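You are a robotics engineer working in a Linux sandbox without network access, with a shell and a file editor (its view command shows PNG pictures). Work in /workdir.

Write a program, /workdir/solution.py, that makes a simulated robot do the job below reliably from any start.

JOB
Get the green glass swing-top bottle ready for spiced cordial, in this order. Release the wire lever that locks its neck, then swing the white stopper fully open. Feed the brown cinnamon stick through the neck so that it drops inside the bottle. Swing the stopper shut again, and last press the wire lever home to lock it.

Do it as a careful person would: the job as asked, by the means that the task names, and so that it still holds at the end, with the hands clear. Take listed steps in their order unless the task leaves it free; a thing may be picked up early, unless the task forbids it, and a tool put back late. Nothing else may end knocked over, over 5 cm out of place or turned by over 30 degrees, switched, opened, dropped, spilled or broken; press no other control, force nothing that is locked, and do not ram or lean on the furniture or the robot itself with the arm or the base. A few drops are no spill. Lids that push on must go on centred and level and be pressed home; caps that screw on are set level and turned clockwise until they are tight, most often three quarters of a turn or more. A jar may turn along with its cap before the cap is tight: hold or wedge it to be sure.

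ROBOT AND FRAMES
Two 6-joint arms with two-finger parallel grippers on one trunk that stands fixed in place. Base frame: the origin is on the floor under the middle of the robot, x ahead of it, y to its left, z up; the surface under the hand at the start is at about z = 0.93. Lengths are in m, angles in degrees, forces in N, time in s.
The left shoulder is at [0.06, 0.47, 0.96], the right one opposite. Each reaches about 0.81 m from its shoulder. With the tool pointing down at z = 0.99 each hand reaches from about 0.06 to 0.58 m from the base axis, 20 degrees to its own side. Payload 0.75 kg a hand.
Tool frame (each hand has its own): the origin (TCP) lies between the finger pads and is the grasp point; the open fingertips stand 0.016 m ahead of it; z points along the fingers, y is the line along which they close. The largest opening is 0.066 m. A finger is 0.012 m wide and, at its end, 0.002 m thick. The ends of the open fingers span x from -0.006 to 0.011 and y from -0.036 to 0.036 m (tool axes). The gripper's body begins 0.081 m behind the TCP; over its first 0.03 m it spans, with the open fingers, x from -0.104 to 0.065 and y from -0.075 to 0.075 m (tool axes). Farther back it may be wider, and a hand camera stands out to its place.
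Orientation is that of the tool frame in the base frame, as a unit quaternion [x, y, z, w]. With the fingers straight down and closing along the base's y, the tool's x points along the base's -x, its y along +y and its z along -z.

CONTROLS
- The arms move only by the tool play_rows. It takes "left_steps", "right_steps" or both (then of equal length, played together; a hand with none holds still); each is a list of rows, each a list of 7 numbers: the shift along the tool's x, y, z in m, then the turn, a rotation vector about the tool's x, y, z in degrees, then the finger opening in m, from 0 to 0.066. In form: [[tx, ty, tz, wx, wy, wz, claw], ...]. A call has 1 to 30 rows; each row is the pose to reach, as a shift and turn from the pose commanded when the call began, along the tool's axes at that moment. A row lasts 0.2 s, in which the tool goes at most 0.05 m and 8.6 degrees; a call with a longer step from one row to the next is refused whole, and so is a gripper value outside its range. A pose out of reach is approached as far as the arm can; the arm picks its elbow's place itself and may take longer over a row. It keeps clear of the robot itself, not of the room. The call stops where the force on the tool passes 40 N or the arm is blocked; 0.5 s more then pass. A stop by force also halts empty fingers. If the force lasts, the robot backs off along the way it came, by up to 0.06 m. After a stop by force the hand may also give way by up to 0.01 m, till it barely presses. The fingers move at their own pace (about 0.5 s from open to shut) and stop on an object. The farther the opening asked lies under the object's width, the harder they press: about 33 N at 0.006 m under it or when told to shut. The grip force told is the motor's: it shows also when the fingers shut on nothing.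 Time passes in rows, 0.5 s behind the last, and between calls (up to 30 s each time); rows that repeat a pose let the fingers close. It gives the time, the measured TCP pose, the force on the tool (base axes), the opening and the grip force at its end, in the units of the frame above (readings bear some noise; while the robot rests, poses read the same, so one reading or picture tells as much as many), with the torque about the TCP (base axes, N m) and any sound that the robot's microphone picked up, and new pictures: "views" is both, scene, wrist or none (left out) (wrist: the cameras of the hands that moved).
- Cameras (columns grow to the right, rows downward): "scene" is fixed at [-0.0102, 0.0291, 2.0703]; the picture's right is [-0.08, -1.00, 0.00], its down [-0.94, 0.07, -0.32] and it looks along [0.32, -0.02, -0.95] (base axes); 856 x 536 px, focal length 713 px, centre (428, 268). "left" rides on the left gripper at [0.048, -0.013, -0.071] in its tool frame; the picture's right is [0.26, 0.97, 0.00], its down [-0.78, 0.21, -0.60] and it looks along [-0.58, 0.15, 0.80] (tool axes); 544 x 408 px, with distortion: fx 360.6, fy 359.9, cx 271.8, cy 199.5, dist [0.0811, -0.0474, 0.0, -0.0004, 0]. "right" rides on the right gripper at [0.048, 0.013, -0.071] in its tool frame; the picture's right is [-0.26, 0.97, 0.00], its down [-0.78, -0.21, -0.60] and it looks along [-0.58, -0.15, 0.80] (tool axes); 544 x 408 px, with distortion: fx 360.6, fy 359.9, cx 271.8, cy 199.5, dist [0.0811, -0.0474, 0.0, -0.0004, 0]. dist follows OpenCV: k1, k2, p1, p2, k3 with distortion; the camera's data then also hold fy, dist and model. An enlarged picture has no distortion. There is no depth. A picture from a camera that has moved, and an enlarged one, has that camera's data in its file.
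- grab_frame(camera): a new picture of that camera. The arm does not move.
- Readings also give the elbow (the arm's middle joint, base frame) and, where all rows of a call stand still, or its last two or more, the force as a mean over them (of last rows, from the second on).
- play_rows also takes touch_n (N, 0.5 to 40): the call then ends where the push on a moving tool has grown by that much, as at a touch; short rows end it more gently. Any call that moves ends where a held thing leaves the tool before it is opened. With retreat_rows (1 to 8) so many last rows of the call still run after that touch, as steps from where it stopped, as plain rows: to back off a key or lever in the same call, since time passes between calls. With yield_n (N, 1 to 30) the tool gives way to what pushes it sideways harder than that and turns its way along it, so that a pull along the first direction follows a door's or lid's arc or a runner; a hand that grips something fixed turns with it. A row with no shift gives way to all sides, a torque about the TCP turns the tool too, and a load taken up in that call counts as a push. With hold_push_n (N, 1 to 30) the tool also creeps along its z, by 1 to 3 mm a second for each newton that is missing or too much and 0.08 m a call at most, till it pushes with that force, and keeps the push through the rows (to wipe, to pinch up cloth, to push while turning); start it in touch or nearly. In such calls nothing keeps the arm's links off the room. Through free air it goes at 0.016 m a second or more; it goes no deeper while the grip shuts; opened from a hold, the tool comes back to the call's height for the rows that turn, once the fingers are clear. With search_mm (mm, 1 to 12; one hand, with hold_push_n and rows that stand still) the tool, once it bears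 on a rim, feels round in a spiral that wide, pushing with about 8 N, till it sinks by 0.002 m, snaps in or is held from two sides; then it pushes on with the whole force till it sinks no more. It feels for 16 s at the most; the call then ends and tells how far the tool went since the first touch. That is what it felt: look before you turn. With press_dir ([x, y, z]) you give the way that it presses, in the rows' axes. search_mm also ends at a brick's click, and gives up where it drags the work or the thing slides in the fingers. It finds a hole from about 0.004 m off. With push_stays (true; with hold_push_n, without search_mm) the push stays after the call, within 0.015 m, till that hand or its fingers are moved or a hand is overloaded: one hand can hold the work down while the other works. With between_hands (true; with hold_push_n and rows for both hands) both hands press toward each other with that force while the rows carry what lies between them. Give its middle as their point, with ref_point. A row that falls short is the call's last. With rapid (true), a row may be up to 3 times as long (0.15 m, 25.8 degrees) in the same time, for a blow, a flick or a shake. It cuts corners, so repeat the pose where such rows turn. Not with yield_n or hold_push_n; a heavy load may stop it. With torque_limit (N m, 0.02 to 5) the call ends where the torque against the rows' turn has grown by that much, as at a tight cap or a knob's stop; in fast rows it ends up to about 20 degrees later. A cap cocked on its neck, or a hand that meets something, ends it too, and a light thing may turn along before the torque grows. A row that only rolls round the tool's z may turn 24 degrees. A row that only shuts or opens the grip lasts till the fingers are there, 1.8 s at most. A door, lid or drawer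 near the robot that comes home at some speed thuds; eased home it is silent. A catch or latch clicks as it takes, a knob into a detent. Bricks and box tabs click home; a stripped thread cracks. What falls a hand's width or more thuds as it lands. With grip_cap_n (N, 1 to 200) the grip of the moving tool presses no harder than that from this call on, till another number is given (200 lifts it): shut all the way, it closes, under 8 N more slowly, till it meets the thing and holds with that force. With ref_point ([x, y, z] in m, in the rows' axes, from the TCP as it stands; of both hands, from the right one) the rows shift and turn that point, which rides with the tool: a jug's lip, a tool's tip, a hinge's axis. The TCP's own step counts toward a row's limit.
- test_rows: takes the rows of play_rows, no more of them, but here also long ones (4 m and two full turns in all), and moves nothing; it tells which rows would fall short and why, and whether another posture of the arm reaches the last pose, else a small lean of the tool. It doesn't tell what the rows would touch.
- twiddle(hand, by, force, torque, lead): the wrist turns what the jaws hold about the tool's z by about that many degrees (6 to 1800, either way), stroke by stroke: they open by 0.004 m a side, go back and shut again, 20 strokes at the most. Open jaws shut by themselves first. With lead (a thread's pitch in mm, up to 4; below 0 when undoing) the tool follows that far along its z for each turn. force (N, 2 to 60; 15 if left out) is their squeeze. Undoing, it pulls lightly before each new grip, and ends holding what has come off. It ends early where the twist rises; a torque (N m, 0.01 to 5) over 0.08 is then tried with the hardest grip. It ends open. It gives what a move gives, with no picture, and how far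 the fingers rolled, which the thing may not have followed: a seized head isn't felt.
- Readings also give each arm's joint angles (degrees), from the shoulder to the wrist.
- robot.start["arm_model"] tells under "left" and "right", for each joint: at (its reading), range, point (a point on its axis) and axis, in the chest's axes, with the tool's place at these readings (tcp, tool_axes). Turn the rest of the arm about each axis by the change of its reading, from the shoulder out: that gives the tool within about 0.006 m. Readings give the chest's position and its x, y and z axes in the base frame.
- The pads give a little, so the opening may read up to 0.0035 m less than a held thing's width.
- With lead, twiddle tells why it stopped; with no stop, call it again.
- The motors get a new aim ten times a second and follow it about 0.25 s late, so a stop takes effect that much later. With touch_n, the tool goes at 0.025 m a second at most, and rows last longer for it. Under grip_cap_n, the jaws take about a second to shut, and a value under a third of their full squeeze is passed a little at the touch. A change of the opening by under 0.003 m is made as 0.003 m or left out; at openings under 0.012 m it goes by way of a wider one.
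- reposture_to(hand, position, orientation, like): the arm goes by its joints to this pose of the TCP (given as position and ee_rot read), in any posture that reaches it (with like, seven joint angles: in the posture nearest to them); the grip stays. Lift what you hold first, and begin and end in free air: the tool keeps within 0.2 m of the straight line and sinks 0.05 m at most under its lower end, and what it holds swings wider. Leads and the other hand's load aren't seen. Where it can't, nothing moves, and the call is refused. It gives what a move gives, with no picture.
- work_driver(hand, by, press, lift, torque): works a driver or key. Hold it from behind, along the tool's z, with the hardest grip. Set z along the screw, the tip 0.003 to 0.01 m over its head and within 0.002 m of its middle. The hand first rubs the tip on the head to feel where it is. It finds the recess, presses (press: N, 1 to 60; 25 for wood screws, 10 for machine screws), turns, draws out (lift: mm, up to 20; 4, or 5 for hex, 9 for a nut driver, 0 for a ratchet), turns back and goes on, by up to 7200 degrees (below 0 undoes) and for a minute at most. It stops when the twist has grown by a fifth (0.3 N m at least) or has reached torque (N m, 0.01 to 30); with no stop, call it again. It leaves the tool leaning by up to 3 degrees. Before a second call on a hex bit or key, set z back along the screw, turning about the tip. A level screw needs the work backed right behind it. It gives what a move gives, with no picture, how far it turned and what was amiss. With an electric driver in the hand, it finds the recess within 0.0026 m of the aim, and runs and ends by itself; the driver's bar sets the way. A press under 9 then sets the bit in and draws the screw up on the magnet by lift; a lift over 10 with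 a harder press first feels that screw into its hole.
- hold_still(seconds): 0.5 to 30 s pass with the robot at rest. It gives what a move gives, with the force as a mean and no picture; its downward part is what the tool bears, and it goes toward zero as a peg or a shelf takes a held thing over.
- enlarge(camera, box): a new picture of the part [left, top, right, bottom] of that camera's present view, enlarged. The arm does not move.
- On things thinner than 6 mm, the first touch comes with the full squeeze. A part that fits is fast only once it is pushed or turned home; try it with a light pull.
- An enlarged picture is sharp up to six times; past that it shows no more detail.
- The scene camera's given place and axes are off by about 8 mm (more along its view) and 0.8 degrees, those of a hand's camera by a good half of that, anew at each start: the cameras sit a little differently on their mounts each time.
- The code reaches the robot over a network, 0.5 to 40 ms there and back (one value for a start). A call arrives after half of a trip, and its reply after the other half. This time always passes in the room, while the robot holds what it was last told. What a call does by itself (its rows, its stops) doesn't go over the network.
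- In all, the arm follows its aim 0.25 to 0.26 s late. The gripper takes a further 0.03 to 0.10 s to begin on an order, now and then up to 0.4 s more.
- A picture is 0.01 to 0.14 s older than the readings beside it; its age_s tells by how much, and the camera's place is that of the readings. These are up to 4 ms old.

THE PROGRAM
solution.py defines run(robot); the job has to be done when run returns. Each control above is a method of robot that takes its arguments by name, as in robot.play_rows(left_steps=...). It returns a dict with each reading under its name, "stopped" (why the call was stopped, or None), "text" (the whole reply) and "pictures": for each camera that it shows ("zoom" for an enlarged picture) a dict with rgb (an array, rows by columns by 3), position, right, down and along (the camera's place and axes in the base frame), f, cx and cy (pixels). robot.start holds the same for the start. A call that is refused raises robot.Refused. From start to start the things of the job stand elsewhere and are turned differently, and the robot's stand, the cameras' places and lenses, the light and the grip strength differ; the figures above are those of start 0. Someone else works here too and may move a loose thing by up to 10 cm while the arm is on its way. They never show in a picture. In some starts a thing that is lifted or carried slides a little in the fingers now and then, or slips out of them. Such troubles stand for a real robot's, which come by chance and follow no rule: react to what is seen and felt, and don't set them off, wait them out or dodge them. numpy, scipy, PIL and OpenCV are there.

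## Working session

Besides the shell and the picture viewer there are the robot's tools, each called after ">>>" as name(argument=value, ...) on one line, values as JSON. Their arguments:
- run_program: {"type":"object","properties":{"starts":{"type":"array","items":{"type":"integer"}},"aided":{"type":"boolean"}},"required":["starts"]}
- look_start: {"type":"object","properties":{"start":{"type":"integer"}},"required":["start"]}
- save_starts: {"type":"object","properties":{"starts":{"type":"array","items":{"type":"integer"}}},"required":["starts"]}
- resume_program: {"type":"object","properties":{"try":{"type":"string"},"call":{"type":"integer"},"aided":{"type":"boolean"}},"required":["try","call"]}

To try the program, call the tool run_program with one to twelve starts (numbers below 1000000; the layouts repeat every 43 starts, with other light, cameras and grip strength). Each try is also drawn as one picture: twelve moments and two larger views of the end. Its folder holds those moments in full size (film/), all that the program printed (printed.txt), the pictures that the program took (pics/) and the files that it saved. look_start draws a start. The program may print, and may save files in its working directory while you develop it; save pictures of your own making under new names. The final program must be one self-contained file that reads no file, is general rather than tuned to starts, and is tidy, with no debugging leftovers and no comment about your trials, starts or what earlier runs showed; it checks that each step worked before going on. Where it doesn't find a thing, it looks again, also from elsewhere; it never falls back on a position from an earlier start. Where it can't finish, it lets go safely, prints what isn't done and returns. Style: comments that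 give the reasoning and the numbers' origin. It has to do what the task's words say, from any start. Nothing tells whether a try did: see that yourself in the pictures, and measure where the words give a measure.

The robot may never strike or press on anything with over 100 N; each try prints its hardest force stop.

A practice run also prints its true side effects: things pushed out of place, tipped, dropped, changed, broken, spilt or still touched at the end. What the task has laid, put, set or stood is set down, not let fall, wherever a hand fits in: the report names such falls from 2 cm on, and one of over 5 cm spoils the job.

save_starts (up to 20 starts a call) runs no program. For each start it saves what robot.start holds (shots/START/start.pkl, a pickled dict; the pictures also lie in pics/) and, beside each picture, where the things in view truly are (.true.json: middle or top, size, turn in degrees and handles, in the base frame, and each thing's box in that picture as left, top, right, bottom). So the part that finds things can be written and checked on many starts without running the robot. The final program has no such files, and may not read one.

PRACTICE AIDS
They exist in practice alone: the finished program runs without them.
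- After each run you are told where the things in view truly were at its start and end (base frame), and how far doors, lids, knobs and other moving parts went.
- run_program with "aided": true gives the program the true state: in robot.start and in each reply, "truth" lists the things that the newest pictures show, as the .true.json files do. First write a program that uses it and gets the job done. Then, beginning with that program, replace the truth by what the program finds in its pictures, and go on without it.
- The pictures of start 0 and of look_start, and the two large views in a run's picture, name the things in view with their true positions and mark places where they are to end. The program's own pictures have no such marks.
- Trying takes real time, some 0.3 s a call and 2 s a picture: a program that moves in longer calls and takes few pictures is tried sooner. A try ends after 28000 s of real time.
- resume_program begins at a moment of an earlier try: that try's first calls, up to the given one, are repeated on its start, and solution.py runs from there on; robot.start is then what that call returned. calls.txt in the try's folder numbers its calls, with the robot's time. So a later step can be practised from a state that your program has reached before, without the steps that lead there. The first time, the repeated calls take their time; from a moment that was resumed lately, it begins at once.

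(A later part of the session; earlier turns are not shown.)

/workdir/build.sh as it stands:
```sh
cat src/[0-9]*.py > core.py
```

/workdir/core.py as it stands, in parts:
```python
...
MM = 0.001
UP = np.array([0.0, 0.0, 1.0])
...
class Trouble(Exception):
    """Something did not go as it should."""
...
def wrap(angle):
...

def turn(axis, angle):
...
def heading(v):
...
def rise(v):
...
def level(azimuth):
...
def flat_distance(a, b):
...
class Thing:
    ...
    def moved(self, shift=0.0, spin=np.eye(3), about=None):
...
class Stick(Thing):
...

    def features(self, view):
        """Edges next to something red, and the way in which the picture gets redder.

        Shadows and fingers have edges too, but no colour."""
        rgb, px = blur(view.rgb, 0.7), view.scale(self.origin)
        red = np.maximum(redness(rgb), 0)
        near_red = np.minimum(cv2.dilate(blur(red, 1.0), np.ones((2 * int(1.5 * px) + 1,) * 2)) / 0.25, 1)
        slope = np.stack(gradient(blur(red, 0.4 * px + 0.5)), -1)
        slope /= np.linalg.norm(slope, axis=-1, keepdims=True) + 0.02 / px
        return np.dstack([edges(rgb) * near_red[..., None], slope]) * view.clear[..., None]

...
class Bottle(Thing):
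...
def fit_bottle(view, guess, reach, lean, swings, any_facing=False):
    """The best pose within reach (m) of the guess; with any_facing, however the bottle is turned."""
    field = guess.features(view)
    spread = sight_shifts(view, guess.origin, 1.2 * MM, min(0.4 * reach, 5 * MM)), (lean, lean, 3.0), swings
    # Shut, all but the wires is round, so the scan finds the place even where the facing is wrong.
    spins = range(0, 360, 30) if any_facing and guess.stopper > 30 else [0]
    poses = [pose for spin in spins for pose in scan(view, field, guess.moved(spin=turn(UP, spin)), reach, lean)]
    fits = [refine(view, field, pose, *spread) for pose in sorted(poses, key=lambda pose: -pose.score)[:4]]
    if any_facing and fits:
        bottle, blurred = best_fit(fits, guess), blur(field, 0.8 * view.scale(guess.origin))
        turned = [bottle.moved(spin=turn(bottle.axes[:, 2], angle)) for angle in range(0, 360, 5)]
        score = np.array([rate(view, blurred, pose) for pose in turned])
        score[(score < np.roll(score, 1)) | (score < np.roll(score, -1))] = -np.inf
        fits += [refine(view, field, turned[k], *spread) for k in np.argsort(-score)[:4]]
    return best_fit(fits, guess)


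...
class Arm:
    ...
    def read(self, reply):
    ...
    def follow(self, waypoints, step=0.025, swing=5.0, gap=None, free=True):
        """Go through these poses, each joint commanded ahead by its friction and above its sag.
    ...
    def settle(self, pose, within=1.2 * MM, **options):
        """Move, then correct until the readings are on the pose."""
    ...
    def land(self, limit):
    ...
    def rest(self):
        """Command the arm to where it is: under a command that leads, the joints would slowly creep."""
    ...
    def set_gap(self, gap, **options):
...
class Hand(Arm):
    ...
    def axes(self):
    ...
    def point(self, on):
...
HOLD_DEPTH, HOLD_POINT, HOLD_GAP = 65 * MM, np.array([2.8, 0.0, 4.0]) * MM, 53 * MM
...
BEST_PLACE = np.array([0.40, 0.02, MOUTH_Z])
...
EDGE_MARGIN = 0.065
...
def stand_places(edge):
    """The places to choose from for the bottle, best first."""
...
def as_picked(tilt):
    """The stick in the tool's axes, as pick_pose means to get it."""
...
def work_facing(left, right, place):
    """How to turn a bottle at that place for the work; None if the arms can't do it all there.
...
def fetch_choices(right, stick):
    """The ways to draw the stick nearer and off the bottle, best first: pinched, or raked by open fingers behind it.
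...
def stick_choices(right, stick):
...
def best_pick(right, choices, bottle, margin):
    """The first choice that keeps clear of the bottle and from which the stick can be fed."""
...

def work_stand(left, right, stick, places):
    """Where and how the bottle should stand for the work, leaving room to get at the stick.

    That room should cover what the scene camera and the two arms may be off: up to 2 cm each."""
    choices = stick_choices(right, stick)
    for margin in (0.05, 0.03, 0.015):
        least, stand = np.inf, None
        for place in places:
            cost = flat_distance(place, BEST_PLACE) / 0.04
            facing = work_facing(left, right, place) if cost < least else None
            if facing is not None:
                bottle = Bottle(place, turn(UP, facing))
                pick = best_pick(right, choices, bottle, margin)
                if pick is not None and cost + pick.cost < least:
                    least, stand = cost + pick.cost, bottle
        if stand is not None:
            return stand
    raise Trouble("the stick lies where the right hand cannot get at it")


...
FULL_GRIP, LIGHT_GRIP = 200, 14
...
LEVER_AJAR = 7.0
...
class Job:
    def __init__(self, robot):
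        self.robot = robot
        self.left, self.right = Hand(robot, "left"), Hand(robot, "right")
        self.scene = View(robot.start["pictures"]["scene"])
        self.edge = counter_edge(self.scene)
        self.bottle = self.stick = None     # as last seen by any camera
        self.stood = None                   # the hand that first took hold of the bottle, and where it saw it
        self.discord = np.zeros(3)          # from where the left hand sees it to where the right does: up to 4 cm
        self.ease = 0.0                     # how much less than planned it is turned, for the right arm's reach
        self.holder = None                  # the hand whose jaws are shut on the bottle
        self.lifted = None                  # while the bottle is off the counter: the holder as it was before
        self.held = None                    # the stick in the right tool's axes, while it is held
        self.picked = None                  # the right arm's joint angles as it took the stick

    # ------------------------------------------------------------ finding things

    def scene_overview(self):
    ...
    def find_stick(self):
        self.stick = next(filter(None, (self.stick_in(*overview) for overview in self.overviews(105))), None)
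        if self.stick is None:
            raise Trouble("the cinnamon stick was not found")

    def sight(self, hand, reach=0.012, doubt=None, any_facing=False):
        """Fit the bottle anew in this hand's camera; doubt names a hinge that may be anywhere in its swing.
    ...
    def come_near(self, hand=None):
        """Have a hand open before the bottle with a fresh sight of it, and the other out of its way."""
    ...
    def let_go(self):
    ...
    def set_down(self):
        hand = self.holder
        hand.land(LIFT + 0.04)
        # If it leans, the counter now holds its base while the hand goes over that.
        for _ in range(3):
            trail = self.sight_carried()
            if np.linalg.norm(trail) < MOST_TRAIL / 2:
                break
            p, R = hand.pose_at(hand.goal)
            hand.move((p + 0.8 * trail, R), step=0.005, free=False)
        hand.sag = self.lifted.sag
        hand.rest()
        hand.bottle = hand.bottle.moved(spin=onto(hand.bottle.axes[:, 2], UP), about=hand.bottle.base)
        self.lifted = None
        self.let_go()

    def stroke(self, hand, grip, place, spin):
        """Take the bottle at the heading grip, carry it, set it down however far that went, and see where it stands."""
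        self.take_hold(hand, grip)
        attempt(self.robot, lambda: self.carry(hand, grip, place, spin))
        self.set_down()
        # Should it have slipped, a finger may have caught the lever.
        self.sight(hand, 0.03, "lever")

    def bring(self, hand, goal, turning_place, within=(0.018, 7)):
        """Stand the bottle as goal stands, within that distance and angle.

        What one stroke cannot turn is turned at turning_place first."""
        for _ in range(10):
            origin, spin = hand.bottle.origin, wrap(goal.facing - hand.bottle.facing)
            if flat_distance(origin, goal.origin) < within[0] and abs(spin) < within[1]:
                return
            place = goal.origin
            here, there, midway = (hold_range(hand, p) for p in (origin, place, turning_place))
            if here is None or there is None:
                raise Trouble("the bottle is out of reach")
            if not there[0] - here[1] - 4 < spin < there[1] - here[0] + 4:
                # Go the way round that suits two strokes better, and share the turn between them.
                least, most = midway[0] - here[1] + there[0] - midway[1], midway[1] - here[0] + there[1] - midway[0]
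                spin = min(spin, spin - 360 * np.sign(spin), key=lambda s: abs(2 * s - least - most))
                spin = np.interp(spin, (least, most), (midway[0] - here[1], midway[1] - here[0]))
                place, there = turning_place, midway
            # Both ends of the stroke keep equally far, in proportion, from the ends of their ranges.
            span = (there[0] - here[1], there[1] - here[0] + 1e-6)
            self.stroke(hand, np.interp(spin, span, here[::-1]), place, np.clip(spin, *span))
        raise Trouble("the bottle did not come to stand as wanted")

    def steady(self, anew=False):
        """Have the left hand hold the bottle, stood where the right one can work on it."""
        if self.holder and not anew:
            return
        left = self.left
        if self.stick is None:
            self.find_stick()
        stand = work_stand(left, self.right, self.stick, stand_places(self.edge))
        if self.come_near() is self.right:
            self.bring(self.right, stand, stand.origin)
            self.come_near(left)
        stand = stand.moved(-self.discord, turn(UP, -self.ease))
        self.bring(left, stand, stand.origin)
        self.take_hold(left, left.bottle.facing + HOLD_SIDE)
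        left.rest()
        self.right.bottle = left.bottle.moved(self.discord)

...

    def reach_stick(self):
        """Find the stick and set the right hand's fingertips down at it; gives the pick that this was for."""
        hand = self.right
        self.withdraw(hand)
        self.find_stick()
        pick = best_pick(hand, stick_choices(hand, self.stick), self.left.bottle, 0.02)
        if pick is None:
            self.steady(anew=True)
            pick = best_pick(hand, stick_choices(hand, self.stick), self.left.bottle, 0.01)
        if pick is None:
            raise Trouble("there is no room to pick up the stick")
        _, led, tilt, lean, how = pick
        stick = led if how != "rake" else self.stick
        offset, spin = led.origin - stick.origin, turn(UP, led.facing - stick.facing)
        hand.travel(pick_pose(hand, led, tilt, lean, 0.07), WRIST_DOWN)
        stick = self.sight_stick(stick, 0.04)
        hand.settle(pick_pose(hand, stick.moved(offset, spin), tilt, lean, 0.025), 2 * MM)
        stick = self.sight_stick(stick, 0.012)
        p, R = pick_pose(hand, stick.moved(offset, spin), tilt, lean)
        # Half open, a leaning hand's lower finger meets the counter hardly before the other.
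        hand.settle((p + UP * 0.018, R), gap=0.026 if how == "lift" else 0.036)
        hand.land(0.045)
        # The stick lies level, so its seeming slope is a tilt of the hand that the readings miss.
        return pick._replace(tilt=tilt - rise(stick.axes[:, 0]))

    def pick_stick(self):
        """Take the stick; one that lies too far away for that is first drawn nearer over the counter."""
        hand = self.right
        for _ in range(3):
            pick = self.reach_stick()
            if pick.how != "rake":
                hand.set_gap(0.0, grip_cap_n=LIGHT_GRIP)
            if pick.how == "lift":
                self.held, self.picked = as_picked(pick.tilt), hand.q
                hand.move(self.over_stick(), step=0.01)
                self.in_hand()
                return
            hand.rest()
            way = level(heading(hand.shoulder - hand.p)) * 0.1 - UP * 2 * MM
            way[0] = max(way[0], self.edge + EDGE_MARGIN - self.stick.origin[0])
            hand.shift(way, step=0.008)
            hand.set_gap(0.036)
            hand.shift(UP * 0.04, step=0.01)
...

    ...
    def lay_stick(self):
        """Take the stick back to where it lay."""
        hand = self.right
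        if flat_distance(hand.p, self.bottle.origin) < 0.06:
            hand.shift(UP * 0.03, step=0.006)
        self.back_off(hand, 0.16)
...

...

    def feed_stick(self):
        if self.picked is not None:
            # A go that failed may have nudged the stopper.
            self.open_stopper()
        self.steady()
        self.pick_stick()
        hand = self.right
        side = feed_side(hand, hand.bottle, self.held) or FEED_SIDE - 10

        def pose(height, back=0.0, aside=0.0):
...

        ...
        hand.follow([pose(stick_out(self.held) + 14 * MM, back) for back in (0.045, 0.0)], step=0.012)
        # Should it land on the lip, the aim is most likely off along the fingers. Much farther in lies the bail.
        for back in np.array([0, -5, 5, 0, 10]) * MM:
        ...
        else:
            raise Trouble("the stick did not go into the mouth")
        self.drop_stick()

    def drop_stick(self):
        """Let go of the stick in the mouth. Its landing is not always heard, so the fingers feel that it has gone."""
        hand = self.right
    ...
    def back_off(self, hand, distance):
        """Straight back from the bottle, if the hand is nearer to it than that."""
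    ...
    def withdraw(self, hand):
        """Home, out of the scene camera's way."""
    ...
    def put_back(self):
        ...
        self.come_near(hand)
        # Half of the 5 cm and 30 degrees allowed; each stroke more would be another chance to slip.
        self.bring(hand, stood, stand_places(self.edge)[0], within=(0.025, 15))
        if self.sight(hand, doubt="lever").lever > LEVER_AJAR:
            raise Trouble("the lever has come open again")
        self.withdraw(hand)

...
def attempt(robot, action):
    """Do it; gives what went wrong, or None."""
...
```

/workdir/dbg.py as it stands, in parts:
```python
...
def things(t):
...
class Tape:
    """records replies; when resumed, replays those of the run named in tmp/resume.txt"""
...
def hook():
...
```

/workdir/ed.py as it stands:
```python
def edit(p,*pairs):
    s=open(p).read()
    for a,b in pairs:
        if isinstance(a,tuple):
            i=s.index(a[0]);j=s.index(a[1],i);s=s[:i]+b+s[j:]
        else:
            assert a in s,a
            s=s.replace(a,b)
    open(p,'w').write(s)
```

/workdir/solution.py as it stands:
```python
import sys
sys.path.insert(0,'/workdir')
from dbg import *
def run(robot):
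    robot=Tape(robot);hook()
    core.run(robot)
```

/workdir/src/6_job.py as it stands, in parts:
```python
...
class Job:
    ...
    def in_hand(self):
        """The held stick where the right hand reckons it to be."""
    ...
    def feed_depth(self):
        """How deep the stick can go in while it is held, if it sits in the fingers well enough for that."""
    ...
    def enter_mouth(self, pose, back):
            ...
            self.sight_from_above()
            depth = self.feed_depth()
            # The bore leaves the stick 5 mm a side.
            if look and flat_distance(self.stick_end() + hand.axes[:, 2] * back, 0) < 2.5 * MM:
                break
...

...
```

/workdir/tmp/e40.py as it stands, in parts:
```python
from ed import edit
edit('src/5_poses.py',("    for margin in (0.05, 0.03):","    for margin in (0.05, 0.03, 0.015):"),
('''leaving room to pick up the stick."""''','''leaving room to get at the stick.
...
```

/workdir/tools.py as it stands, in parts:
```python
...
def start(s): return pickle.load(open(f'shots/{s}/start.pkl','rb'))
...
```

```bash
cd /workdir; cp old/core_032.py solution.py; for s in 147 156; do echo == $s; cut -c1-130 runs/035_start$s/log.txt | grep -v "^#[0-9]* [a-z_]*$" | head -14; echo ...;  cut -c1-130 runs/035_start$s/log.txt | sed -n '/put_back/,$p' | grep -v "  base" | tail -22; done
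```

```text
== 147
#2 v1 d [0 0 2] [482 -86 936] tilt [ 2.6 -2.3] psi 50 =0.68 |  [ 481 -104  934] y51 t0
#4 v2 d [ 2  0 12] [ 582  150 1149] tilt [-1.  -1.5] psi 51 L-0 S-1 =0.58 |  L-0 S-0 [ 581  136 1032] y52 t0
#9 v3 d [  8 -14 -11] [ 589  136 1125] tilt [3.5 1.9] psi 53 L1 S-0 =0.61 |  L-0 S-0 [ 581  136 1032] y52 t0
#9 bring left  [0.417 0.08  1.136]
#9 stroke left 2.293 [0.417 0.08  1.136] -86.654
#9 take_hold left 2.293
#11 v4 d [-1  0  0] [ 587  136 1131] tilt [ 0.1 -0.1] psi 53 L1 S-0 =0.59 |  L-0 S-0 [ 581  136 1032] y52 t0
#13 v5 d [0 0 0] [ 587  136 1130] tilt [-0.4  0. ] psi 52 L1 S-0 =0.56 |  L-0 S-0 [ 581  136 1032] y52 t0
#15 v6 d [-1  0  0] [ 586  136 1130] tilt [-0.1  0. ] psi 53 L1 S-1 =0.53 |  L-0 S-0 [ 581  136 1032] y52 t0
#17 v7 d [-3 -8  6] [ 583  128 1136] tilt [-1.6  1.6] psi 49 L1 S-0 =0.47 |  L-0 S-0 [ 581  136 1032] y52 t0
#19 v8 d [1 1 0] [ 586  127 1134] tilt [-0.3 -0.1] psi 48 L1 S-1 =0.45 |  L-0 S-0 [ 581  136 1032] y52 t0
#24 v9 d [1 2 1] [ 587  129 1135] tilt [0.1 0.3] psi 51 L1 S0 =0.42 |  L-0 S-0 [ 581  136 1032] y52 t0
#25 carry left 2.293 [0.417 0.08  1.136] -86.654
#27 v10 d [0 9 1] [ 589  126 1136] tilt [ 0.9 -1. ] psi 52 L1 S0 =0.43 |  L-0 S-0 [ 581  135 1033] y53 t1
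...
#183 put_back
#183 come_near left
#189 v54 d [-1  1  0] [ 428   66 1133] tilt [-0.2  0.1] psi -43 L-0 S-1 =0.47 |  L-0 S-0 [ 415   64 1032] y-45 t0
#189 bring left  [0.417 0.02  1.136]
#189 stroke left -88.519 [0.587 0.128 1.135] 94.43
#189 take_hold left -88.519
#193 v55 d [ 1 -1  1] [ 429   66 1133] tilt [ 0.  -0.2] psi -42 L-1 S-1 =0.47 |  L-0 S-0 [ 415   64 1032] y-45 t0
#194 carry left -88.519 [0.587 0.128 1.135] 94.43
#196 v56 d [-12  -6   1] [ 428   64 1140] tilt [-0.1 -0.5] psi -43 L-0 S-1 =0.47 |  L-0 S0 [ 415   64 1040] y-45 t1
#198 v57 d [-12  -6   1] [ 430   65 1148] tilt [-0.2 -0.4] psi -42 L-1 S-1 =0.48 |  L0 S-0 [ 416   64 1047] y-44 t1
#200 v58 d [-12  -6   1] [ 449   75 1152] tilt [-0.6 -0. ] psi -31 L-0 S-1 =0.47 |  L-0 S0 [ 438   73 1052] y-33 t1
#202 v59 d [8 4 1] [ 469   80 1152] tilt [-0.7 -0.2] psi -19 L-1 S-1 =0.42 |  L-0 S-0 [ 459   78 1051] y-20 t1
#204 v60 d [8 5 0] [ 488   90 1149] tilt [-0.2 -0.2] psi -7 L-0 S-1 =0.38 |  L-0 S-0 [ 480   88 1051] y-8 t2
#206 v61 d [ -1 -14   2] [ 507   98 1156] tilt [-0.1 -0.2] psi 3 L-0 S-2 =0.36 |  L-0 S-0 [ 502   99 1057] y5 t2
#208 v62 d [-1  9  2] [ 528  105 1153] tilt [-0.5 -0.2] psi 14 L-0 S-1 =0.42 |  L-0 S-0 [ 525  110 1053] y17 t3
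#210 v63 d [-9  3  3] [ 550  112 1153] tilt [ 0.5 -0.3] psi 27 L-0 S1 =0.41 |  L-0 S-0 [ 545  121 1051] y30 t4
#212 v64 d [  1 -13   3] [ 568  120 1150] tilt [ 0.5 -0.1] psi 40 L-0 S1 =0.43 |  L-0 S-0 [ 562  131 1047] y42 t5
#214 v65 d [2 9 4] [ 589  127 1150] tilt [ 0.2 -0.5] psi 51 L0 S-1 =0.41 |  L-0 S-0 [ 579  139 1045] y54 t6
#219 v66 d [-8  4  2] [ 586  128 1137] tilt [-0.3 -0.1] psi 53 L0 S0 =0.41 |  L-0 S-0 [ 579  140 1035] y54 t6
#222 v67 d [-2  9 -1] [ 585  138 1136] tilt [-0.9  2.5] psi 49 L-2 S-0 =0.41 |  L-0 S-0 [ 578  145 1034] y53 t3
#223 v68 d [0 0 0] [ 585  136 1137] tilt [0.1 0.1] psi 48 L0 S0 =0.41 |  L-0 S-0 [ 578  145 1034] y53 t3
== 156
#2 v1 d [ 0  2 10] [ 452 -122  944] tilt [ 4.8 -4.6] psi 37 =0.74 |  [443 -97 934] y37 t0
#4 v2 d [ 3  0 13] [ 505   -8 1149] tilt [-0.3  1.2] psi 94 L-0 S1 =0.61 |  L-0 S-0 [ 497   11 1032] y94 t0
#9 v3 d [-16  21   8] [ 489   13 1144] tilt [-0.8 -1.3] psi 94 L-0 S-1 =0.59 |  L-0 S-0 [ 497   11 1032] y94 t0
#9 bring left  [0.38  0.02  1.136]
#9 stroke left -20.31 [0.38  0.02  1.136] -55.639
#9 take_hold left -20.31
#11 v4 d [-1  1 -1] [ 488   15 1144] tilt [-0.7  0.4] psi 93 L0 S-0 =0.58 |  L-0 S-0 [ 497   11 1032] y94 t0
#13 v5 d [ 2 -1  1] [ 491   13 1144] tilt [-0.  0.] psi 93 L-0 S-0 =0.56 |  L-0 S-0 [ 497   11 1032] y94 t0
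#15 v6 d [ 3  4 -4] [ 493   17 1140] tilt [ 0.3 -0.4] psi 95 L-0 S-1 =0.56 |  L-0 S-0 [ 497   11 1032] y94 t0
#17 v7 d [ 0 -1  0] [ 493   17 1141] tilt [-0.4 -0.2] psi 95 L-0 S-1 =0.55 |  L-0 S-0 [ 497   11 1032] y94 t0
#20 v8 d [ 1 -1  2] [ 494   16 1142] tilt [ 0.7 -0.2] psi 94 L0 S0 =0.49 |  L-0 S-0 [ 497   11 1032] y94 t0
#21 carry left -20.31 [0.38  0.02  1.136] -55.639
#23 v9 d [ 0 14  2] [ 496   14 1145] tilt [ 1.3 -0.5] psi 94 L-0 S-0 =0.49 |  L-0 S-0 [ 497    9 1035] y93 t1
#23    base [-4.  0.] gap 0.0521 dz 2 hand 2
...
#213 v62 d [-10  -5   2] [ 382   20 1147] tilt [ 0.8 -0.4] psi -24 L-1 S-1 =0.46 |  L-0 S-0 [ 388   19 1038] y-23 t1
#215 v63 d [  0 -10   1] [ 381   21 1156] tilt [0.5 0.3] psi -24 L-1 S-1 =0.47 |  L-0 S-0 [ 388   19 1047] y-23 t1
#217 v64 d [-1  1 -1] [ 388   24 1157] tilt [1.  0.2] psi -3 L0 S-0 =0.38 |  L-0 S-0 [ 393   20 1048] y-3 t1
#219 v65 d [ 0 12  2] [ 394   25 1165] tilt [0.2 0.9] psi 17 L-1 S-0 =0.38 |  L-0 S-0 [ 398   17 1055] y17 t3
#221 v66 d [ 0 12  2] [ 400   23 1159] tilt [0.1 0.8] psi 36 L-0 S-1 =0.42 |  L-0 S-0 [ 406   14 1051] y37 t3
#226 v67 d [ 1 11  3] [ 400   20 1143] tilt [-0.5  0.3] psi 35 L-0 S-0 =0.39 |  L-0 S-0 [ 406   12 1034] y37 t3
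#229 v68 d [0 0 0] [ 405   12 1140] tilt [ 1.1 -1.6] psi 35 L-0 S-1 =0.37 |  L-0 S-0 [ 408    8 1033] y36 t0
#229 stroke left -76.146 [0.493 0.016 1.142] 58.046
#229 take_hold left -76.146
#231 v69 d [-8 -5  3] [ 396    9 1143] tilt [-0.9  0.2] psi 35 L-1 S-0 =0.59 |  L-0 S-0 [ 407    7 1032] y34 t0
#233 v70 d [ 1  1 -1] [ 397    9 1142] tilt [-0.6  1. ] psi 34 L-1 S0 =0.54 |  L-0 S-0 [ 407    7 1032] y34 t0
#238 v71 d [ 1  1 -1] [ 399    9 1140] tilt [0.7 0.2] psi 34 L-0 S2 =0.43 |  L-0 S-0 [ 407    7 1032] y34 t0
#239 carry left -76.146 [0.493 0.016 1.142] 58.046
#241 v72 d [10  5  1] [ 402    8 1146] tilt [ 1.1 -0.7] psi 34 L-0 S2 =0.45 |  L-0 S-0 [ 408    7 1038] y34 t1
#243 v73 d [  0 -11   1] [ 401   10 1154] tilt [1.1 0.5] psi 34 L-0 S2 =0.44 |  L-0 S-0 [ 408    7 1047] y34 t1
#245 v74 d [  0 -11   2] [ 424   14 1157] tilt [0.7 0.6] psi 46 L0 S1 =0.44 |  L-0 S-0 [ 430   11 1048] y48 t1
#247 v75 d [10  5  3] [ 445   17 1168] tilt [-1.2  1.3] psi 62 L-0 S0 =0.43 |  L-0 S-0 [ 451   11 1056] y62 t2
#249 v76 d [ 1 11  4] [ 471   17 1158] tilt [-0.6  0.8] psi 76 L0 S1 =0.46 |  L-0 S-0 [ 474   11 1047] y76 t2
#251 v77 d [ 1 11  4] [ 494   17 1157] tilt [-0.2  0.4] psi 91 L-1 S-0 =0.50 |  L-0 S-0 [ 498    9 1047] y90 t2
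#256 v78 d [ 2 11  4] [ 492   18 1144] tilt [-0.7  0.8] psi 91 L-1 S-1 =0.50 |  L-0 S-0 [ 497   10 1034] y90 t3
#259 v79 d [ 2 -6 -2] [ 496    9 1142] tilt [ 0.6 -1.8] psi 91 L-0 S-1 =0.51 |  L-0 S-0 [ 500    6 1032] y90 t0
#260 v80 d [0 0 0] [ 496   11 1142] tilt [ 0.1 -0. ] psi 90 L-0 S-0 =0.51 |  L-0 S-0 [ 500    6 1032] y90 t0
```

```bash
cd /workdir; python --version; sed -n '/def take_hold/,/def let_go/p' src/6_job.py; grep -n "any_facing" src/*.py
```

```text
Python 3.13.15
    def take_hold(self, hand, azimuth):
        def distance():
            return flat_distance(hand.point(HOLD_POINT), hand.bottle.origin)

        def step_to(back, toward):
            expected = hand.bottle.origin
            hand.settle(hold_pose(hand, expected, toward, back), MM + 0.03 * back, step=0.01)
            if flat_distance(self.sight(hand, 0.012 + 0.2 * back).origin, expected) > 0.01 + 0.3 * back:
                raise Trouble("the bottle has been moved")

        # In short steps with a look after each: a push of 4 cm rocks a bottle that has
        # been moved meanwhile, but it takes nearly 6 cm at this height to topple it.
        now = heading(hand.axes[:, 2])
        while distance() > 0.09:
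            step_to(max(distance() - 0.035, 0.07), now)
        if abs(azimuth - now) > 8:
            # Over a wide swivel the arm's error changes by more than the jaws clear the glass.
            hand.follow([hold_pose(hand, hand.bottle.origin, toward, 0.07)
                         for toward in np.linspace(now, azimuth, int(abs(azimuth - now) / 5) + 2)], step=0.012, swing=6)
            self.sight(hand, 0.03)
        if distance() > 0.05:
            step_to(0.038, azimuth)
        # The open jaws clear the glass by 6 mm a side; shut off-centre they would tilt the bottle.
        for _ in range(3):
            step_to(0.0, azimuth)
            if np.linalg.norm(hand.point(HOLD_POINT) + UP * HOLD_DEPTH - hand.bottle.origin) < 3 * MM:
                break
        self.holder, self.stood = hand, self.stood or (hand, hand.bottle)
        hand.set_gap(0.0, grip_cap_n=FULL_GRIP)
        if abs(hand.gap - HOLD_GAP) > 7 * MM:
            self.let_go()
            raise Trouble("the jaws did not shut on the bottle's shoulder")

    def let_go(self):
src/2_bottle.py:281:def fit_bottle(view, guess, reach, lean, swings, any_facing=False):
src/2_bottle.py:282:    """The best pose within reach (m) of the guess; with any_facing, however the bottle is turned."""
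src/2_bottle.py:286:    spins = range(0, 360, 30) if any_facing and guess.stopper > 30 else [0]
src/2_bottle.py:289:    if any_facing and fits:
src/6_job.py:82:                    bottle = fit_bottle(zoom(place, 0.035 + reach), guess, reach, 1.5, swings, any_facing=True)
src/6_job.py:105:    def sight(self, hand, reach=0.012, doubt=None, any_facing=False):
src/6_job.py:120:            fits = [fit_bottle(view, Bottle(origin, axes, a), reach, lean, swings, any_facing) for a in angles]
src/6_job.py:235:        self.sight(hand, 0.05, "lever", any_facing=True)
```

```bash
cd /workdir; cp core.py old/core_035.py; cat > tmp/e41.py <<'E'
from ed import edit
edit('src/2_bottle.py',
('''def fit_bottle(view, guess, reach, lean, swings, any_facing=False):
    """The best pose within reach (m) of the guess; with any_facing, however the bottle is turned."""''',
'''def fit_bottle(view, guess, reach, lean, swings, twist=0):
    """The best pose within reach (m) of the guess; with twist, turned from it by up to that angle."""'''),
("range(0, 360, 30) if any_facing and guess.stopper","range(-twist, twist, 30) if twist and guess.stopper"),
("    if any_facing and fits:","    if twist and fits:"),
("for angle in range(0, 360, 5)]","for angle in range(-twist, twist, 5)]"),
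('''    def features(self, view):
        """Edges, and what is redder''','''    def stands_like(self, other, distance, angle):
        return flat_distance(self.origin, other.origin) < distance and abs(wrap(self.facing - other.facing)) < angle

    def features(self, view):
        """Edges, and what is redder'''))
s=open('src/5_poses.py').read()
k=s.index('def work_stand(')
s=s[:k]+'''def work_stands(left, right, places):
    """The bottle as it would stand for the work at each of the places where it can."""
    facings = [work_facing(left, right, place) for place in places]
    return [Bottle(place, turn(UP, facing)) for place, facing in zip(places, facings) if facing is not None]


def roomy_stand(right, stick, stands):
    """The best of these that leaves room to get at the stick, or None.

    That room should cover what the scene camera and the two arms may be off: up to 2 cm each."""
    choices = stick_choices(right, stick)
    for margin in (0.05, 0.03, 0.015):
        least, best = np.inf, None
        for stand in stands:
            cost = flat_distance(stand.origin, BEST_PLACE) / 0.04
            pick = best_pick(right, choices, stand, margin) if cost < least else None
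            if pick is not None and cost + pick.cost < least:
                least, best = cost + pick.cost, stand
        if best is not None:
            return best
    return None


def parking(right, stick, stand):
    """A place to the left of that stand at which the bottle leaves room to draw the stick away."""
    choices = fetch_choices(right, stick)
    for shift in np.arange(0.1, 0.3, 0.03):
        parked = stand.moved([0, shift, 0])
        if best_pick(right, choices, parked, 0.05) is not None:
            return parked
    raise Trouble("the stick lies where the right hand cannot get at it")
'''
open('src/5_poses.py','w').write(s)
edit('src/6_job.py',
("swings, any_facing=True)","swings, twist=180)"),
("doubt=None, any_facing=False):","doubt=None, twist=0):"),
("lean, swings, any_facing) for","lean, swings, twist) for"),
('"lever", any_facing=True)','"lever", twist=180)'),
("""as it took the stick
""","""as it took the stick
        self.over_mouth = False             # whether the stick was last held over the open mouth
        self.fed = False                    # whether it is in the bottle
"""),
("""            raise Trouble("the cinnamon stick was not found")
""","""            raise Trouble("the cinnamon stick was not found")
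        return self.stick
"""),
("""        self.sight(hand, 0.03, "lever")

""","""        self.sight(hand, 0.03, "lever")
        # Set down at a lean, it comes to rest on one finger, which would spin it on the way out.
        for _ in range(4):
            aside = (hand.bottle.origin - UP * HOLD_DEPTH - hand.point(HOLD_POINT)) @ hand.axes[:, 1]
            if abs(aside) < 3 * MM:
                break
            hand.settle((hand.p + hand.axes[:, 1] * aside, hand.R), step=0.005)
            self.sight(hand)

"""),
("""            origin, spin = hand.bottle.origin, wrap(goal.facing - hand.bottle.facing)
            if flat_distance(origin, goal.origin) < within[0] and abs(spin) < within[1]:
                return
            place = goal.origin
""","""            if hand.bottle.stands_like(goal, *within):
                return
            origin, place, spin = hand.bottle.origin, goal.origin, wrap(goal.facing - hand.bottle.facing)
"""),
('''    def steady(self, anew=False):
''','''    def plan_stand(self):
        """How the bottle should stand for the work. If the stick is in the way everywhere, it is drawn aside first."""
        left, right = self.left, self.right
        stands = work_stands(left, right, stand_places(self.edge))
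        if not stands:
            raise Trouble("the arms do not both reach over the counter")
        for _ in range(3):
            stand = stands[0] if self.fed else roomy_stand(right, self.find_stick(), stands)
            if stand is not None:
                return stand
            parked = parking(right, self.stick, stands[0])
            self.come_near(left)
            self.bring(left, Bottle(parked.origin, left.bottle.axes), parked.origin, within=(0.018, 30))
            self.withdraw(left)
            pick = best_pick(right, fetch_choices(right, self.find_stick()), parked, 0.03)
            if pick is not None:
                self.draw_stick(pick)
        raise Trouble("the stick could not be drawn out of the bottle's way")

    def steady(self, anew=False):
'''),
("""        left = self.left
        if self.stick is None:
            self.find_stick()
        stand = work_stand(left, self.right, self.stick, stand_places(self.edge))
""","""        left, stand = self.left, self.plan_stand()
"""),
('''    def reach_stick(self):
        """Find the stick and set the right hand's fingertips down at it; gives the pick that this was for."""
        hand = self.right
        self.withdraw(hand)
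        self.find_stick()
        pick = best_pick(hand, stick_choices(hand, self.stick), self.left.bottle, 0.02)
''','''    def choose_pick(self):
        """Find the stick and a way to get at it beside the held bottle; if there is none, that is stood anew."""
        hand = self.right
        self.withdraw(hand)
        pick = best_pick(hand, stick_choices(hand, self.find_stick()), self.left.bottle, 0.02)
'''),
("""            raise Trouble("there is no room to pick up the stick")
        _, led, tilt, lean, how = pick
""",'''            raise Trouble("there is no room to pick up the stick")
        return pick

    def reach_stick(self, pick):
        """Set the right hand's fingertips down at the stick; gives the tilt that the hand truly has."""
        hand, (_, led, tilt, lean, how) = self.right, pick
'''),
("""        hand.land(0.045)
        # The stick lies level, so its seeming slope is a tilt of the hand that the readings miss.
        return pick._replace(tilt=tilt - rise(stick.axes[:, 0]))
""",'''        hand.land(0.045)
        if how != "rake":
            hand.set_gap(0.0, grip_cap_n=LIGHT_GRIP)
        # The stick lies level, so its seeming slope is a tilt of the hand that the readings miss.
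        return tilt - rise(stick.axes[:, 0])

    def draw_stick(self, pick):
        """Draw the stick over the counter, 10 cm toward the right shoulder but no nearer to the edge than is safe."""
        hand = self.right
        self.reach_stick(pick)
        hand.rest()
        way = level(heading(hand.shoulder - hand.p)) * 0.1 - UP * 2 * MM
        way[0] = max(way[0], self.edge + EDGE_MARGIN - self.stick.origin[0])
        hand.shift(way, step=0.008)
        hand.set_gap(0.036)
        hand.shift(UP * 0.04, step=0.01)
        self.withdraw(hand)
'''),
('''        """Take the stick; one that lies too far away for that is first drawn nearer over the counter."""
''','''        """Take the stick; one that lies too far away or too near the bottle for that is first drawn nearer."""
'''),
("""            pick = self.reach_stick()
            if pick.how != "rake":
                hand.set_gap(0.0, grip_cap_n=LIGHT_GRIP)
            if pick.how == "lift":
                self.held, self.picked = as_picked(pick.tilt), hand.q
""","""            pick = self.choose_pick()
            if pick.how == "lift":
                self.held = as_picked(self.reach_stick(pick))
                self.picked, self.over_mouth = hand.q, False
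"""),
("""            hand.rest()
            way = level(heading(hand.shoulder - hand.p)) * 0.1 - UP * 2 * MM
            way[0] = max(way[0], self.edge + EDGE_MARGIN - self.stick.origin[0])
            hand.shift(way, step=0.008)
            hand.set_gap(0.036)
            hand.shift(UP * 0.04, step=0.01)
        raise""","""            self.draw_stick(pick)
        raise"""),
('''        """Take the stick back to where it lay."""
        hand = self.right
''','''        """Take the stick back to where it lay."""
        hand, self.over_mouth = self.right, False
'''),
("""    def feed_stick(self):
        if self.picked""","""    def feed_stick(self):
        if self.over_mouth:
            # It left the fingers there. If no camera finds it on the counter with both hands away, it has dropped in.
            self.let_go()
            self.withdraw(self.left)
            self.fed, self.over_mouth = attempt(self.robot, self.find_stick) is not None, False
            if self.fed:
                return
        if self.picked"""),
("""        # Should it land on the lip""","""        self.over_mouth = True
        # Should it land on the lip"""),
("""        self.drop_stick()

""","""        self.drop_stick()
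        self.fed = True

"""),
("""        # Half of the 5 cm and 30 degrees allowed; each stroke more would be another chance to slip.
        self.bring(hand, stood, stand_places(self.edge)[0], within=(0.025, 15))
        if self.sight(hand, doubt="lever").lever > LEVER_AJAR:
            raise Trouble("the lever has come open again")
""","""        # Well within the 5 cm and 30 degrees allowed; each stroke more would be another chance to slip.
        self.bring(hand, stood, stand_places(self.edge)[0], within=(0.02, 12))
        # A finger may brush it on the way out, so the last look is from clear of it.
        self.back_off(hand, 0.11)
        bottle = self.sight(hand, 0.04, "lever", twist=60)
        if bottle.lever > LEVER_AJAR:
            raise Trouble("the lever has come open again")
        if not bottle.stands_like(stood, 0.03, 20):
            raise Trouble("the bottle was nudged as the hand left it")
"""))
E
export PYTHONPATH=.:$PYTHONPATH; python tmp/e41.py; sh build.sh; awk 'length>120' core.py; python -m pyflakes core.py 2>&1 | head; sed -n '/def choose_pick/,/def over_stick/p' core.py
```

```text
python3.13: No module named pyflakes
    def choose_pick(self):
        """Find the stick and a way to get at it beside the held bottle; if there is none, that is stood anew."""
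        hand = self.right
        self.withdraw(hand)
        pick = best_pick(hand, stick_choices(hand, self.find_stick()), self.left.bottle, 0.02)
        if pick is None:
            self.steady(anew=True)
            pick = best_pick(hand, stick_choices(hand, self.stick), self.left.bottle, 0.01)
        if pick is None:
            raise Trouble("there is no room to pick up the stick")
        return pick

    def reach_stick(self, pick):
        """Set the right hand's fingertips down at the stick; gives the tilt that the hand truly has."""
        hand, (_, led, tilt, lean, how) = self.right, pick
        stick = led if how != "rake" else self.stick
        offset, spin = led.origin - stick.origin, turn(UP, led.facing - stick.facing)
        hand.travel(pick_pose(hand, led, tilt, lean, 0.07), WRIST_DOWN)
        stick = self.sight_stick(stick, 0.04)
        hand.settle(pick_pose(hand, stick.moved(offset, spin), tilt, lean, 0.025), 2 * MM)
        stick = self.sight_stick(stick, 0.012)
        p, R = pick_pose(hand, stick.moved(offset, spin), tilt, lean)
        # Half open, a leaning hand's lower finger meets the counter hardly before the other.
        hand.settle((p + UP * 0.018, R), gap=0.026 if how == "lift" else 0.036)
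        hand.land(0.045)
        if how != "rake":
            hand.set_gap(0.0, grip_cap_n=LIGHT_GRIP)
        # The stick lies level, so its seeming slope is a tilt of the hand that the readings miss.
        return tilt - rise(stick.axes[:, 0])

    def draw_stick(self, pick):
        """Draw the stick over the counter, 10 cm toward the right shoulder but no nearer to the edge than is safe."""
        hand = self.right
        self.reach_stick(pick)
        hand.rest()
        way = level(heading(hand.shoulder - hand.p)) * 0.1 - UP * 2 * MM
        way[0] = max(way[0], self.edge + EDGE_MARGIN - self.stick.origin[0])
        hand.shift(way, step=0.008)
        hand.set_gap(0.036)
        hand.shift(UP * 0.04, step=0.01)
        self.withdraw(hand)

    def pick_stick(self):
        """Take the stick; one that lies too far away or too near the bottle for that is first drawn nearer."""
        hand = self.right
        for _ in range(3):
            pick = self.choose_pick()
            if pick.how == "lift":
                self.held = as_picked(self.reach_stick(pick))
                self.picked, self.over_mouth = hand.q, False
                hand.move(self.over_stick(), step=0.01)
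                self.in_hand()
                return
            self.draw_stick(pick)
        raise Trouble("the stick could not be drawn within reach")

    def over_stick(self):
```

```bash
cd /workdir; cat > tmp/e42.py <<'E'
from ed import edit
edit('src/6_job.py',
("""                self.held = as_picked(self.reach_stick(pick))
                self.picked, self.over_mouth = hand.q, False
""","""                self.held = as_picked(self.reach_stick(pick))
                self.picked = hand.q
"""),
("""        self.over_mouth = True
        # Should it land""","""        # Should it land"""),
("""        self.feed_depth()
        hand.follow(""","""        self.feed_depth()
        self.over_mouth = True
        hand.follow("""))
E
export PYTHONPATH=.:$PYTHONPATH; python tmp/e42.py; sh build.sh
cat > solution.py <<'E'
import sys
sys.path.insert(0,'/workdir')
from dbg import *
def run(robot):
    robot=Tape(robot);hook()
    b=things(robot.start['truth'])['apple bottle']['centre']
    if abs(b[0]-0.353)<0.002:   # layout 0: exercise the branch for a stick lost in the mouth
        def lose(self):
            self.right.set_gap(0.017);self.right.set_gap(0.0);self.in_hand()
        Job.drop_stick=lose
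    core.run(robot)
E
```

```text
(no output)
```

>>> run_program(starts=[195,147,156,172], aided=true)

```text
start 195: the program ran to its end; ended at 371 s after 228 calls; force stops 0; side effects: none; picture: runs/036_start195/film.png
truly, at the start (base frame, m): apple bottle wire lever middle [0.388, 0.018, 1.107], turned to -0.0 degrees (shut 0.0, open 60.0); apple bottle stopper middle [0.371, 0.021, 1.142], turned to -0.0 degrees (shut 0.0, open 130.0); cinnamon stick middle [0.459, -0.055, 0.934], turned 146.0 degrees; apple bottle middle [0.372, 0.021, 1.032], turned 80.0 degrees; pistachio middle [0.603, 0.485, 0.942], turned -120.0 degrees; pistachio middle [0.603, 0.509, 0.942], turned -100.0 degrees; pistachio middle [0.613, 0.497, 0.941], turned -86.0 degrees; pistachio middle [0.619, 0.474, 0.942], turned -68.0 degrees; pistachio middle [0.617, 0.527, 0.942], turned 174.0 degrees; pistachio middle [0.626, 0.484, 0.941], turned -33.0 degrees; grey bowl middle [0.635, 0.497, 0.962], turned 0.0 degrees; pistachio middle [0.624, 0.516, 0.941], turned -148.0 degrees; pistachio middle [0.634, 0.469, 0.942], turned 30.0 degrees; pistachio middle [0.636, 0.497, 0.941], turned 92.0 degrees; grounds cup middle [0.636, -0.45, 0.967], turned -90.0 degrees; coffee mill middle [0.66, -0.45, 1.011], turned -90.0 degrees
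truly, at the end (base frame, m): apple bottle wire lever middle [0.389, 0.016, 1.107], turned to -0.0 degrees (shut 0.0, open 60.0); apple bottle stopper middle [0.372, 0.019, 1.142], turned to -0.0 degrees (shut 0.0, open 130.0); apple bottle middle [0.373, 0.019, 1.032], turned 80.0 degrees; pistachio middle [0.603, 0.485, 0.942], turned -120.0 degrees; pistachio middle [0.603, 0.509, 0.942], turned -100.0 degrees; pistachio middle [0.613, 0.497, 0.941], turned -86.0 degrees; pistachio middle [0.619, 0.474, 0.942], turned -68.0 degrees; pistachio middle [0.617, 0.527, 0.942], turned 174.0 degrees; pistachio middle [0.626, 0.484, 0.941], turned -33.0 degrees; grey bowl middle [0.635, 0.497, 0.962], turned 0.0 degrees; pistachio middle [0.624, 0.516, 0.941], turned -148.0 degrees; pistachio middle [0.634, 0.469, 0.942], turned 30.0 degrees; pistachio middle [0.636, 0.497, 0.941], turned 92.0 degrees; grounds cup middle [0.636, -0.45, 0.967], turned -90.0 degrees; coffee mill middle [0.66, -0.45, 1.011], turned -90.0 degrees; pistachio middle [0.635, 0.531, 0.943], turned 116.0 degrees
truly, parts that move: apple bottle wire lever turns from 0 (shut) to 60 (open) degrees: -0 at the start, -0 to 60 on the way, -0 at the end; apple bottle stopper turns from 0 (shut) to 130 (open) degrees: -0 at the start, -0 to 130 on the way, -0 at the end; mug wall cupboard flap turns from 0 (shut) to 85 (open) degrees: 0 at the start, 0 to 0 on the way, 0 at the end; baking cabinet top drawer slides from 0 (shut) to 400 (open) mm: 0 at the start, 0 to 0 on the way, 0 at the end; drawer unit top drawer slides from 0 (shut) to 400 (open) mm: 0 at the start, 0 to 0 on the way, 0 at the end
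Done.

start 147: the program ran to its end; ended at 374 s after 231 calls; force stops 0; side effects: none; picture: runs/036_start147/film.png
truly, at the start (base frame, m): apple bottle wire lever middle [0.591, 0.149, 1.107], turned to -0.0 degrees (shut 0.0, open 60.0); apple bottle stopper middle [0.581, 0.135, 1.142], turned to -0.0 degrees (shut 0.0, open 130.0); cinnamon stick middle [0.481, -0.104, 0.934], turned 141.0 degrees; apple bottle middle [0.581, 0.136, 1.032], turned 142.0 degrees; coffee mill crank middle [0.71, -0.506, 1.119], turned to -0.0 degrees (shut 0.0, open 360.0); pistachio middle [0.653, 0.485, 0.942], turned -120.0 degrees; pistachio middle [0.653, 0.509, 0.942], turned -100.0 degrees; pistachio middle [0.663, 0.497, 0.941], turned -86.0 degrees; pistachio middle [0.669, 0.474, 0.942], turned -68.0 degrees; pistachio middle [0.667, 0.527, 0.942], turned 174.0 degrees; pistachio middle [0.676, 0.484, 0.941], turned -33.0 degrees; pistachio middle [0.674, 0.516, 0.941], turned -148.0 degrees; grey bowl middle [0.685, 0.497, 0.962], turned 0.0 degrees; pistachio middle [0.684, 0.469, 0.942], turned 30.0 degrees; pistachio middle [0.686, 0.497, 0.941], turned 92.0 degrees; pistachio middle [0.685, 0.531, 0.943], turned 116.0 degrees
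truly, at the end (base frame, m): apple bottle wire lever middle [0.588, 0.16, 1.107], turned to -0.0 degrees (shut 0.0, open 60.0); apple bottle stopper middle [0.578, 0.146, 1.142], turned to -0.0 degrees (shut 0.0, open 130.0); cinnamon stick middle [0.565, 0.151, 0.969], turned -95.0 degrees; apple bottle middle [0.578, 0.147, 1.032], turned 143.0 degrees; coffee mill crank middle [0.71, -0.506, 1.119], turned to -0.0 degrees (shut 0.0, open 360.0); pistachio middle [0.653, 0.485, 0.942], turned -120.0 degrees; pistachio middle [0.653, 0.509, 0.942], turned -100.0 degrees; pistachio middle [0.663, 0.497, 0.941], turned -86.0 degrees; pistachio middle [0.669, 0.474, 0.942], turned -68.0 degrees; pistachio middle [0.667, 0.527, 0.942], turned 174.0 degrees; pistachio middle [0.676, 0.484, 0.941], turned -33.0 degrees; pistachio middle [0.674, 0.516, 0.941], turned -148.0 degrees; grey bowl middle [0.685, 0.497, 0.962], turned 0.0 degrees; pistachio middle [0.684, 0.469, 0.942], turned 30.0 degrees; grounds cup middle [0.686, -0.45, 0.967], turned -90.0 degrees; pistachio middle [0.686, 0.497, 0.941], turned 92.0 degrees
truly, parts that move: apple bottle wire lever turns from 0 (shut) to 60 (open) degrees: -0 at the start, -0 to 60 on the way, -0 at the end; apple bottle stopper turns from 0 (shut) to 130 (open) degrees: -0 at the start, -0 to 130 on the way, -0 at the end; coffee mill crank turns from 0 (shut) to 360 (open) degrees: -0 at the start, -0 to -0 on the way, -0 at the end; drawer unit top drawer slides from 0 (shut) to 400 (open) mm: 0 at the start, 0 to 0 on the way, 0 at the end; baking cabinet top drawer slides from 0 (shut) to 400 (open) mm: 0 at the start, 0 to 0 on the way, 0 at the end; drawer unit third drawer slides from 0 (shut) to 400 (open)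 mm: 0 at the start, 0 to 0 on the way, 0 at the end
Done.

start 156: the program ran to its end; ended at 450 s after 278 calls; force stops 0; side effects: none; picture: runs/036_start156/film.png
truly, at the start (base frame, m): apple bottle wire lever middle [0.496, 0.027, 1.107], turned to -0.0 degrees (shut 0.0, open 60.0); apple bottle stopper middle [0.497, 0.01, 1.142], turned to -0.0 degrees (shut 0.0, open 130.0); cinnamon stick middle [0.443, -0.097, 0.934], turned 127.0 degrees; apple bottle middle [0.497, 0.011, 1.032], turned -176.0 degrees; pistachio middle [0.613, 0.497, 0.941], turned -86.0 degrees; pistachio middle [0.619, 0.474, 0.942], turned -68.0 degrees; pistachio middle [0.617, 0.527, 0.942], turned 174.0 degrees; pistachio middle [0.626, 0.484, 0.941], turned -33.0 degrees; grey bowl middle [0.635, 0.497, 0.962], turned 0.0 degrees; pistachio middle [0.624, 0.516, 0.941], turned -148.0 degrees; pistachio middle [0.634, 0.469, 0.942], turned 30.0 degrees; pistachio middle [0.636, 0.497, 0.941], turned 92.0 degrees; grounds cup middle [0.636, -0.45, 0.967], turned -90.0 degrees; coffee mill middle [0.66, -0.45, 1.011], turned -90.0 degrees; pistachio middle [0.635, 0.531, 0.943], turned 116.0 degrees; pistachio middle [0.644, 0.483, 0.942], turned 19.0 degrees
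truly, at the end (base frame, m): apple bottle wire lever middle [0.501, 0.022, 1.107], turned to -0.0 degrees (shut 0.0, open 60.0); apple bottle stopper middle [0.501, 0.005, 1.142], turned to -0.0 degrees (shut 0.0, open 130.0); cinnamon stick middle [0.514, 0.002, 0.968], turned -111.0 degrees; apple bottle middle [0.501, 0.006, 1.032], turned -178.0 degrees; pistachio middle [0.613, 0.497, 0.941], turned -86.0 degrees; pistachio middle [0.619, 0.474, 0.942], turned -68.0 degrees; pistachio middle [0.617, 0.527, 0.942], turned 174.0 degrees; pistachio middle [0.626, 0.484, 0.941], turned -33.0 degrees; grey bowl middle [0.635, 0.497, 0.962], turned 0.0 degrees; pistachio middle [0.624, 0.516, 0.941], turned -148.0 degrees; pistachio middle [0.634, 0.469, 0.942], turned 30.0 degrees; pistachio middle [0.636, 0.497, 0.941], turned 92.0 degrees; grounds cup middle [0.636, -0.45, 0.967], turned -90.0 degrees; coffee mill middle [0.66, -0.45, 1.011], turned -90.0 degrees; pistachio middle [0.635, 0.531, 0.943], turned 116.0 degrees; pistachio middle [0.644, 0.483, 0.942], turned 19.0 degrees
truly, parts that move: apple bottle wire lever turns from 0 (shut) to 60 (open) degrees: -0 at the start, -0 to 60 on the way, -0 at the end; apple bottle stopper turns from 0 (shut) to 130 (open) degrees: -0 at the start, -0 to 130 on the way, -0 at the end; mug wall cupboard flap turns from 0 (shut) to 85 (open) degrees: 0 at the start, 0 to 0 on the way, 0 at the end; baking cabinet top drawer slides from 0 (shut) to 400 (open) mm: 0 at the start, 0 to 0 on the way, 0 at the end; drawer unit top drawer slides from 0 (shut) to 400 (open) mm: 0 at the start, 0 to 0 on the way, 0 at the end; coffee mill crank turns from 0 (shut) to 360 (open) degrees: -0 at the start, -0 to -0 on the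 way, -0 at the end
Done.

start 172: the program ran to its end; ended at 588 s after 378 calls; force stops 0; side effects: none; picture: runs/036_start172/film.png
truly, at the start (base frame, m): apple bottle wire lever middle [0.337, -0.028, 1.107], turned to -0.0 degrees (shut 0.0, open 60.0); apple bottle stopper middle [0.354, -0.032, 1.142], turned to -0.0 degrees (shut 0.0, open 130.0); cinnamon stick middle [0.425, -0.225, 0.934], turned 40.0 degrees; apple bottle middle [0.353, -0.032, 1.032], turned -103.0 degrees; coffee mill crank middle [0.66, -0.506, 1.119], turned to -0.0 degrees (shut 0.0, open 360.0); pistachio middle [0.603, 0.485, 0.942], turned -120.0 degrees; pistachio middle [0.603, 0.509, 0.942], turned -100.0 degrees; pistachio middle [0.613, 0.497, 0.941], turned -86.0 degrees; pistachio middle [0.619, 0.474, 0.942], turned -68.0 degrees; pistachio middle [0.617, 0.527, 0.942], turned 174.0 degrees; pistachio middle [0.626, 0.484, 0.941], turned -33.0 degrees; grey bowl middle [0.635, 0.497, 0.962], turned 0.0 degrees; pistachio middle [0.624, 0.516, 0.941], turned -148.0 degrees; pistachio middle [0.634, 0.469, 0.942], turned 30.0 degrees; pistachio middle [0.636, 0.497, 0.941], turned 92.0 degrees; pistachio middle [0.635, 0.531, 0.943], turned 116.0 degrees
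truly, at the end (base frame, m): apple bottle wire lever middle [0.34, -0.033, 1.107], turned to -0.0 degrees (shut 0.0, open 60.0); apple bottle stopper middle [0.357, -0.037, 1.142], turned to -0.0 degrees (shut 0.0, open 130.0); cinnamon stick middle [0.353, -0.025, 0.968], turned -159.0 degrees; apple bottle middle [0.357, -0.037, 1.032], turned -103.0 degrees; coffee mill crank middle [0.66, -0.506, 1.119], turned to -0.0 degrees (shut 0.0, open 360.0); pistachio middle [0.603, 0.485, 0.942], turned -120.0 degrees; pistachio middle [0.603, 0.509, 0.942], turned -100.0 degrees; pistachio middle [0.613, 0.497, 0.941], turned -86.0 degrees; pistachio middle [0.619, 0.474, 0.942], turned -68.0 degrees; pistachio middle [0.617, 0.527, 0.942], turned 174.0 degrees; pistachio middle [0.626, 0.484, 0.941], turned -33.0 degrees; grey bowl middle [0.635, 0.497, 0.962], turned 0.0 degrees; pistachio middle [0.624, 0.516, 0.941], turned -148.0 degrees; pistachio middle [0.634, 0.469, 0.942], turned 30.0 degrees; pistachio middle [0.636, 0.497, 0.941], turned 92.0 degrees; grounds cup middle [0.636, -0.45, 0.967], turned -90.0 degrees
truly, parts that move: apple bottle wire lever turns from 0 (shut) to 60 (open) degrees: -0 at the start, -0 to 60 on the way, -0 at the end; apple bottle stopper turns from 0 (shut) to 130 (open) degrees: -0 at the start, -0 to 130 on the way, -0 at the end; coffee mill crank turns from 0 (shut) to 360 (open) degrees: -0 at the start, -0 to -0 on the way, -0 at the end; baking cabinet top drawer slides from 0 (shut) to 400 (open) mm: 0 at the start, 0 to 0 on the way, 0 at the end; drawer unit top drawer slides from 0 (shut) to 400 (open) mm: 0 at the start, 0 to 0 on the way, 0 at the end; mug wall cupboard flap turns from 0 (shut) to 85 (open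) degrees: 0 at the start, 0 to 0 on the way, 0 at the end
Could not drop the cinnamon stick into the bottle: the stick was not seen where it should be.
Could not drop the cinnamon stick into the bottle: the stick is not in the fingers.
Done.
```

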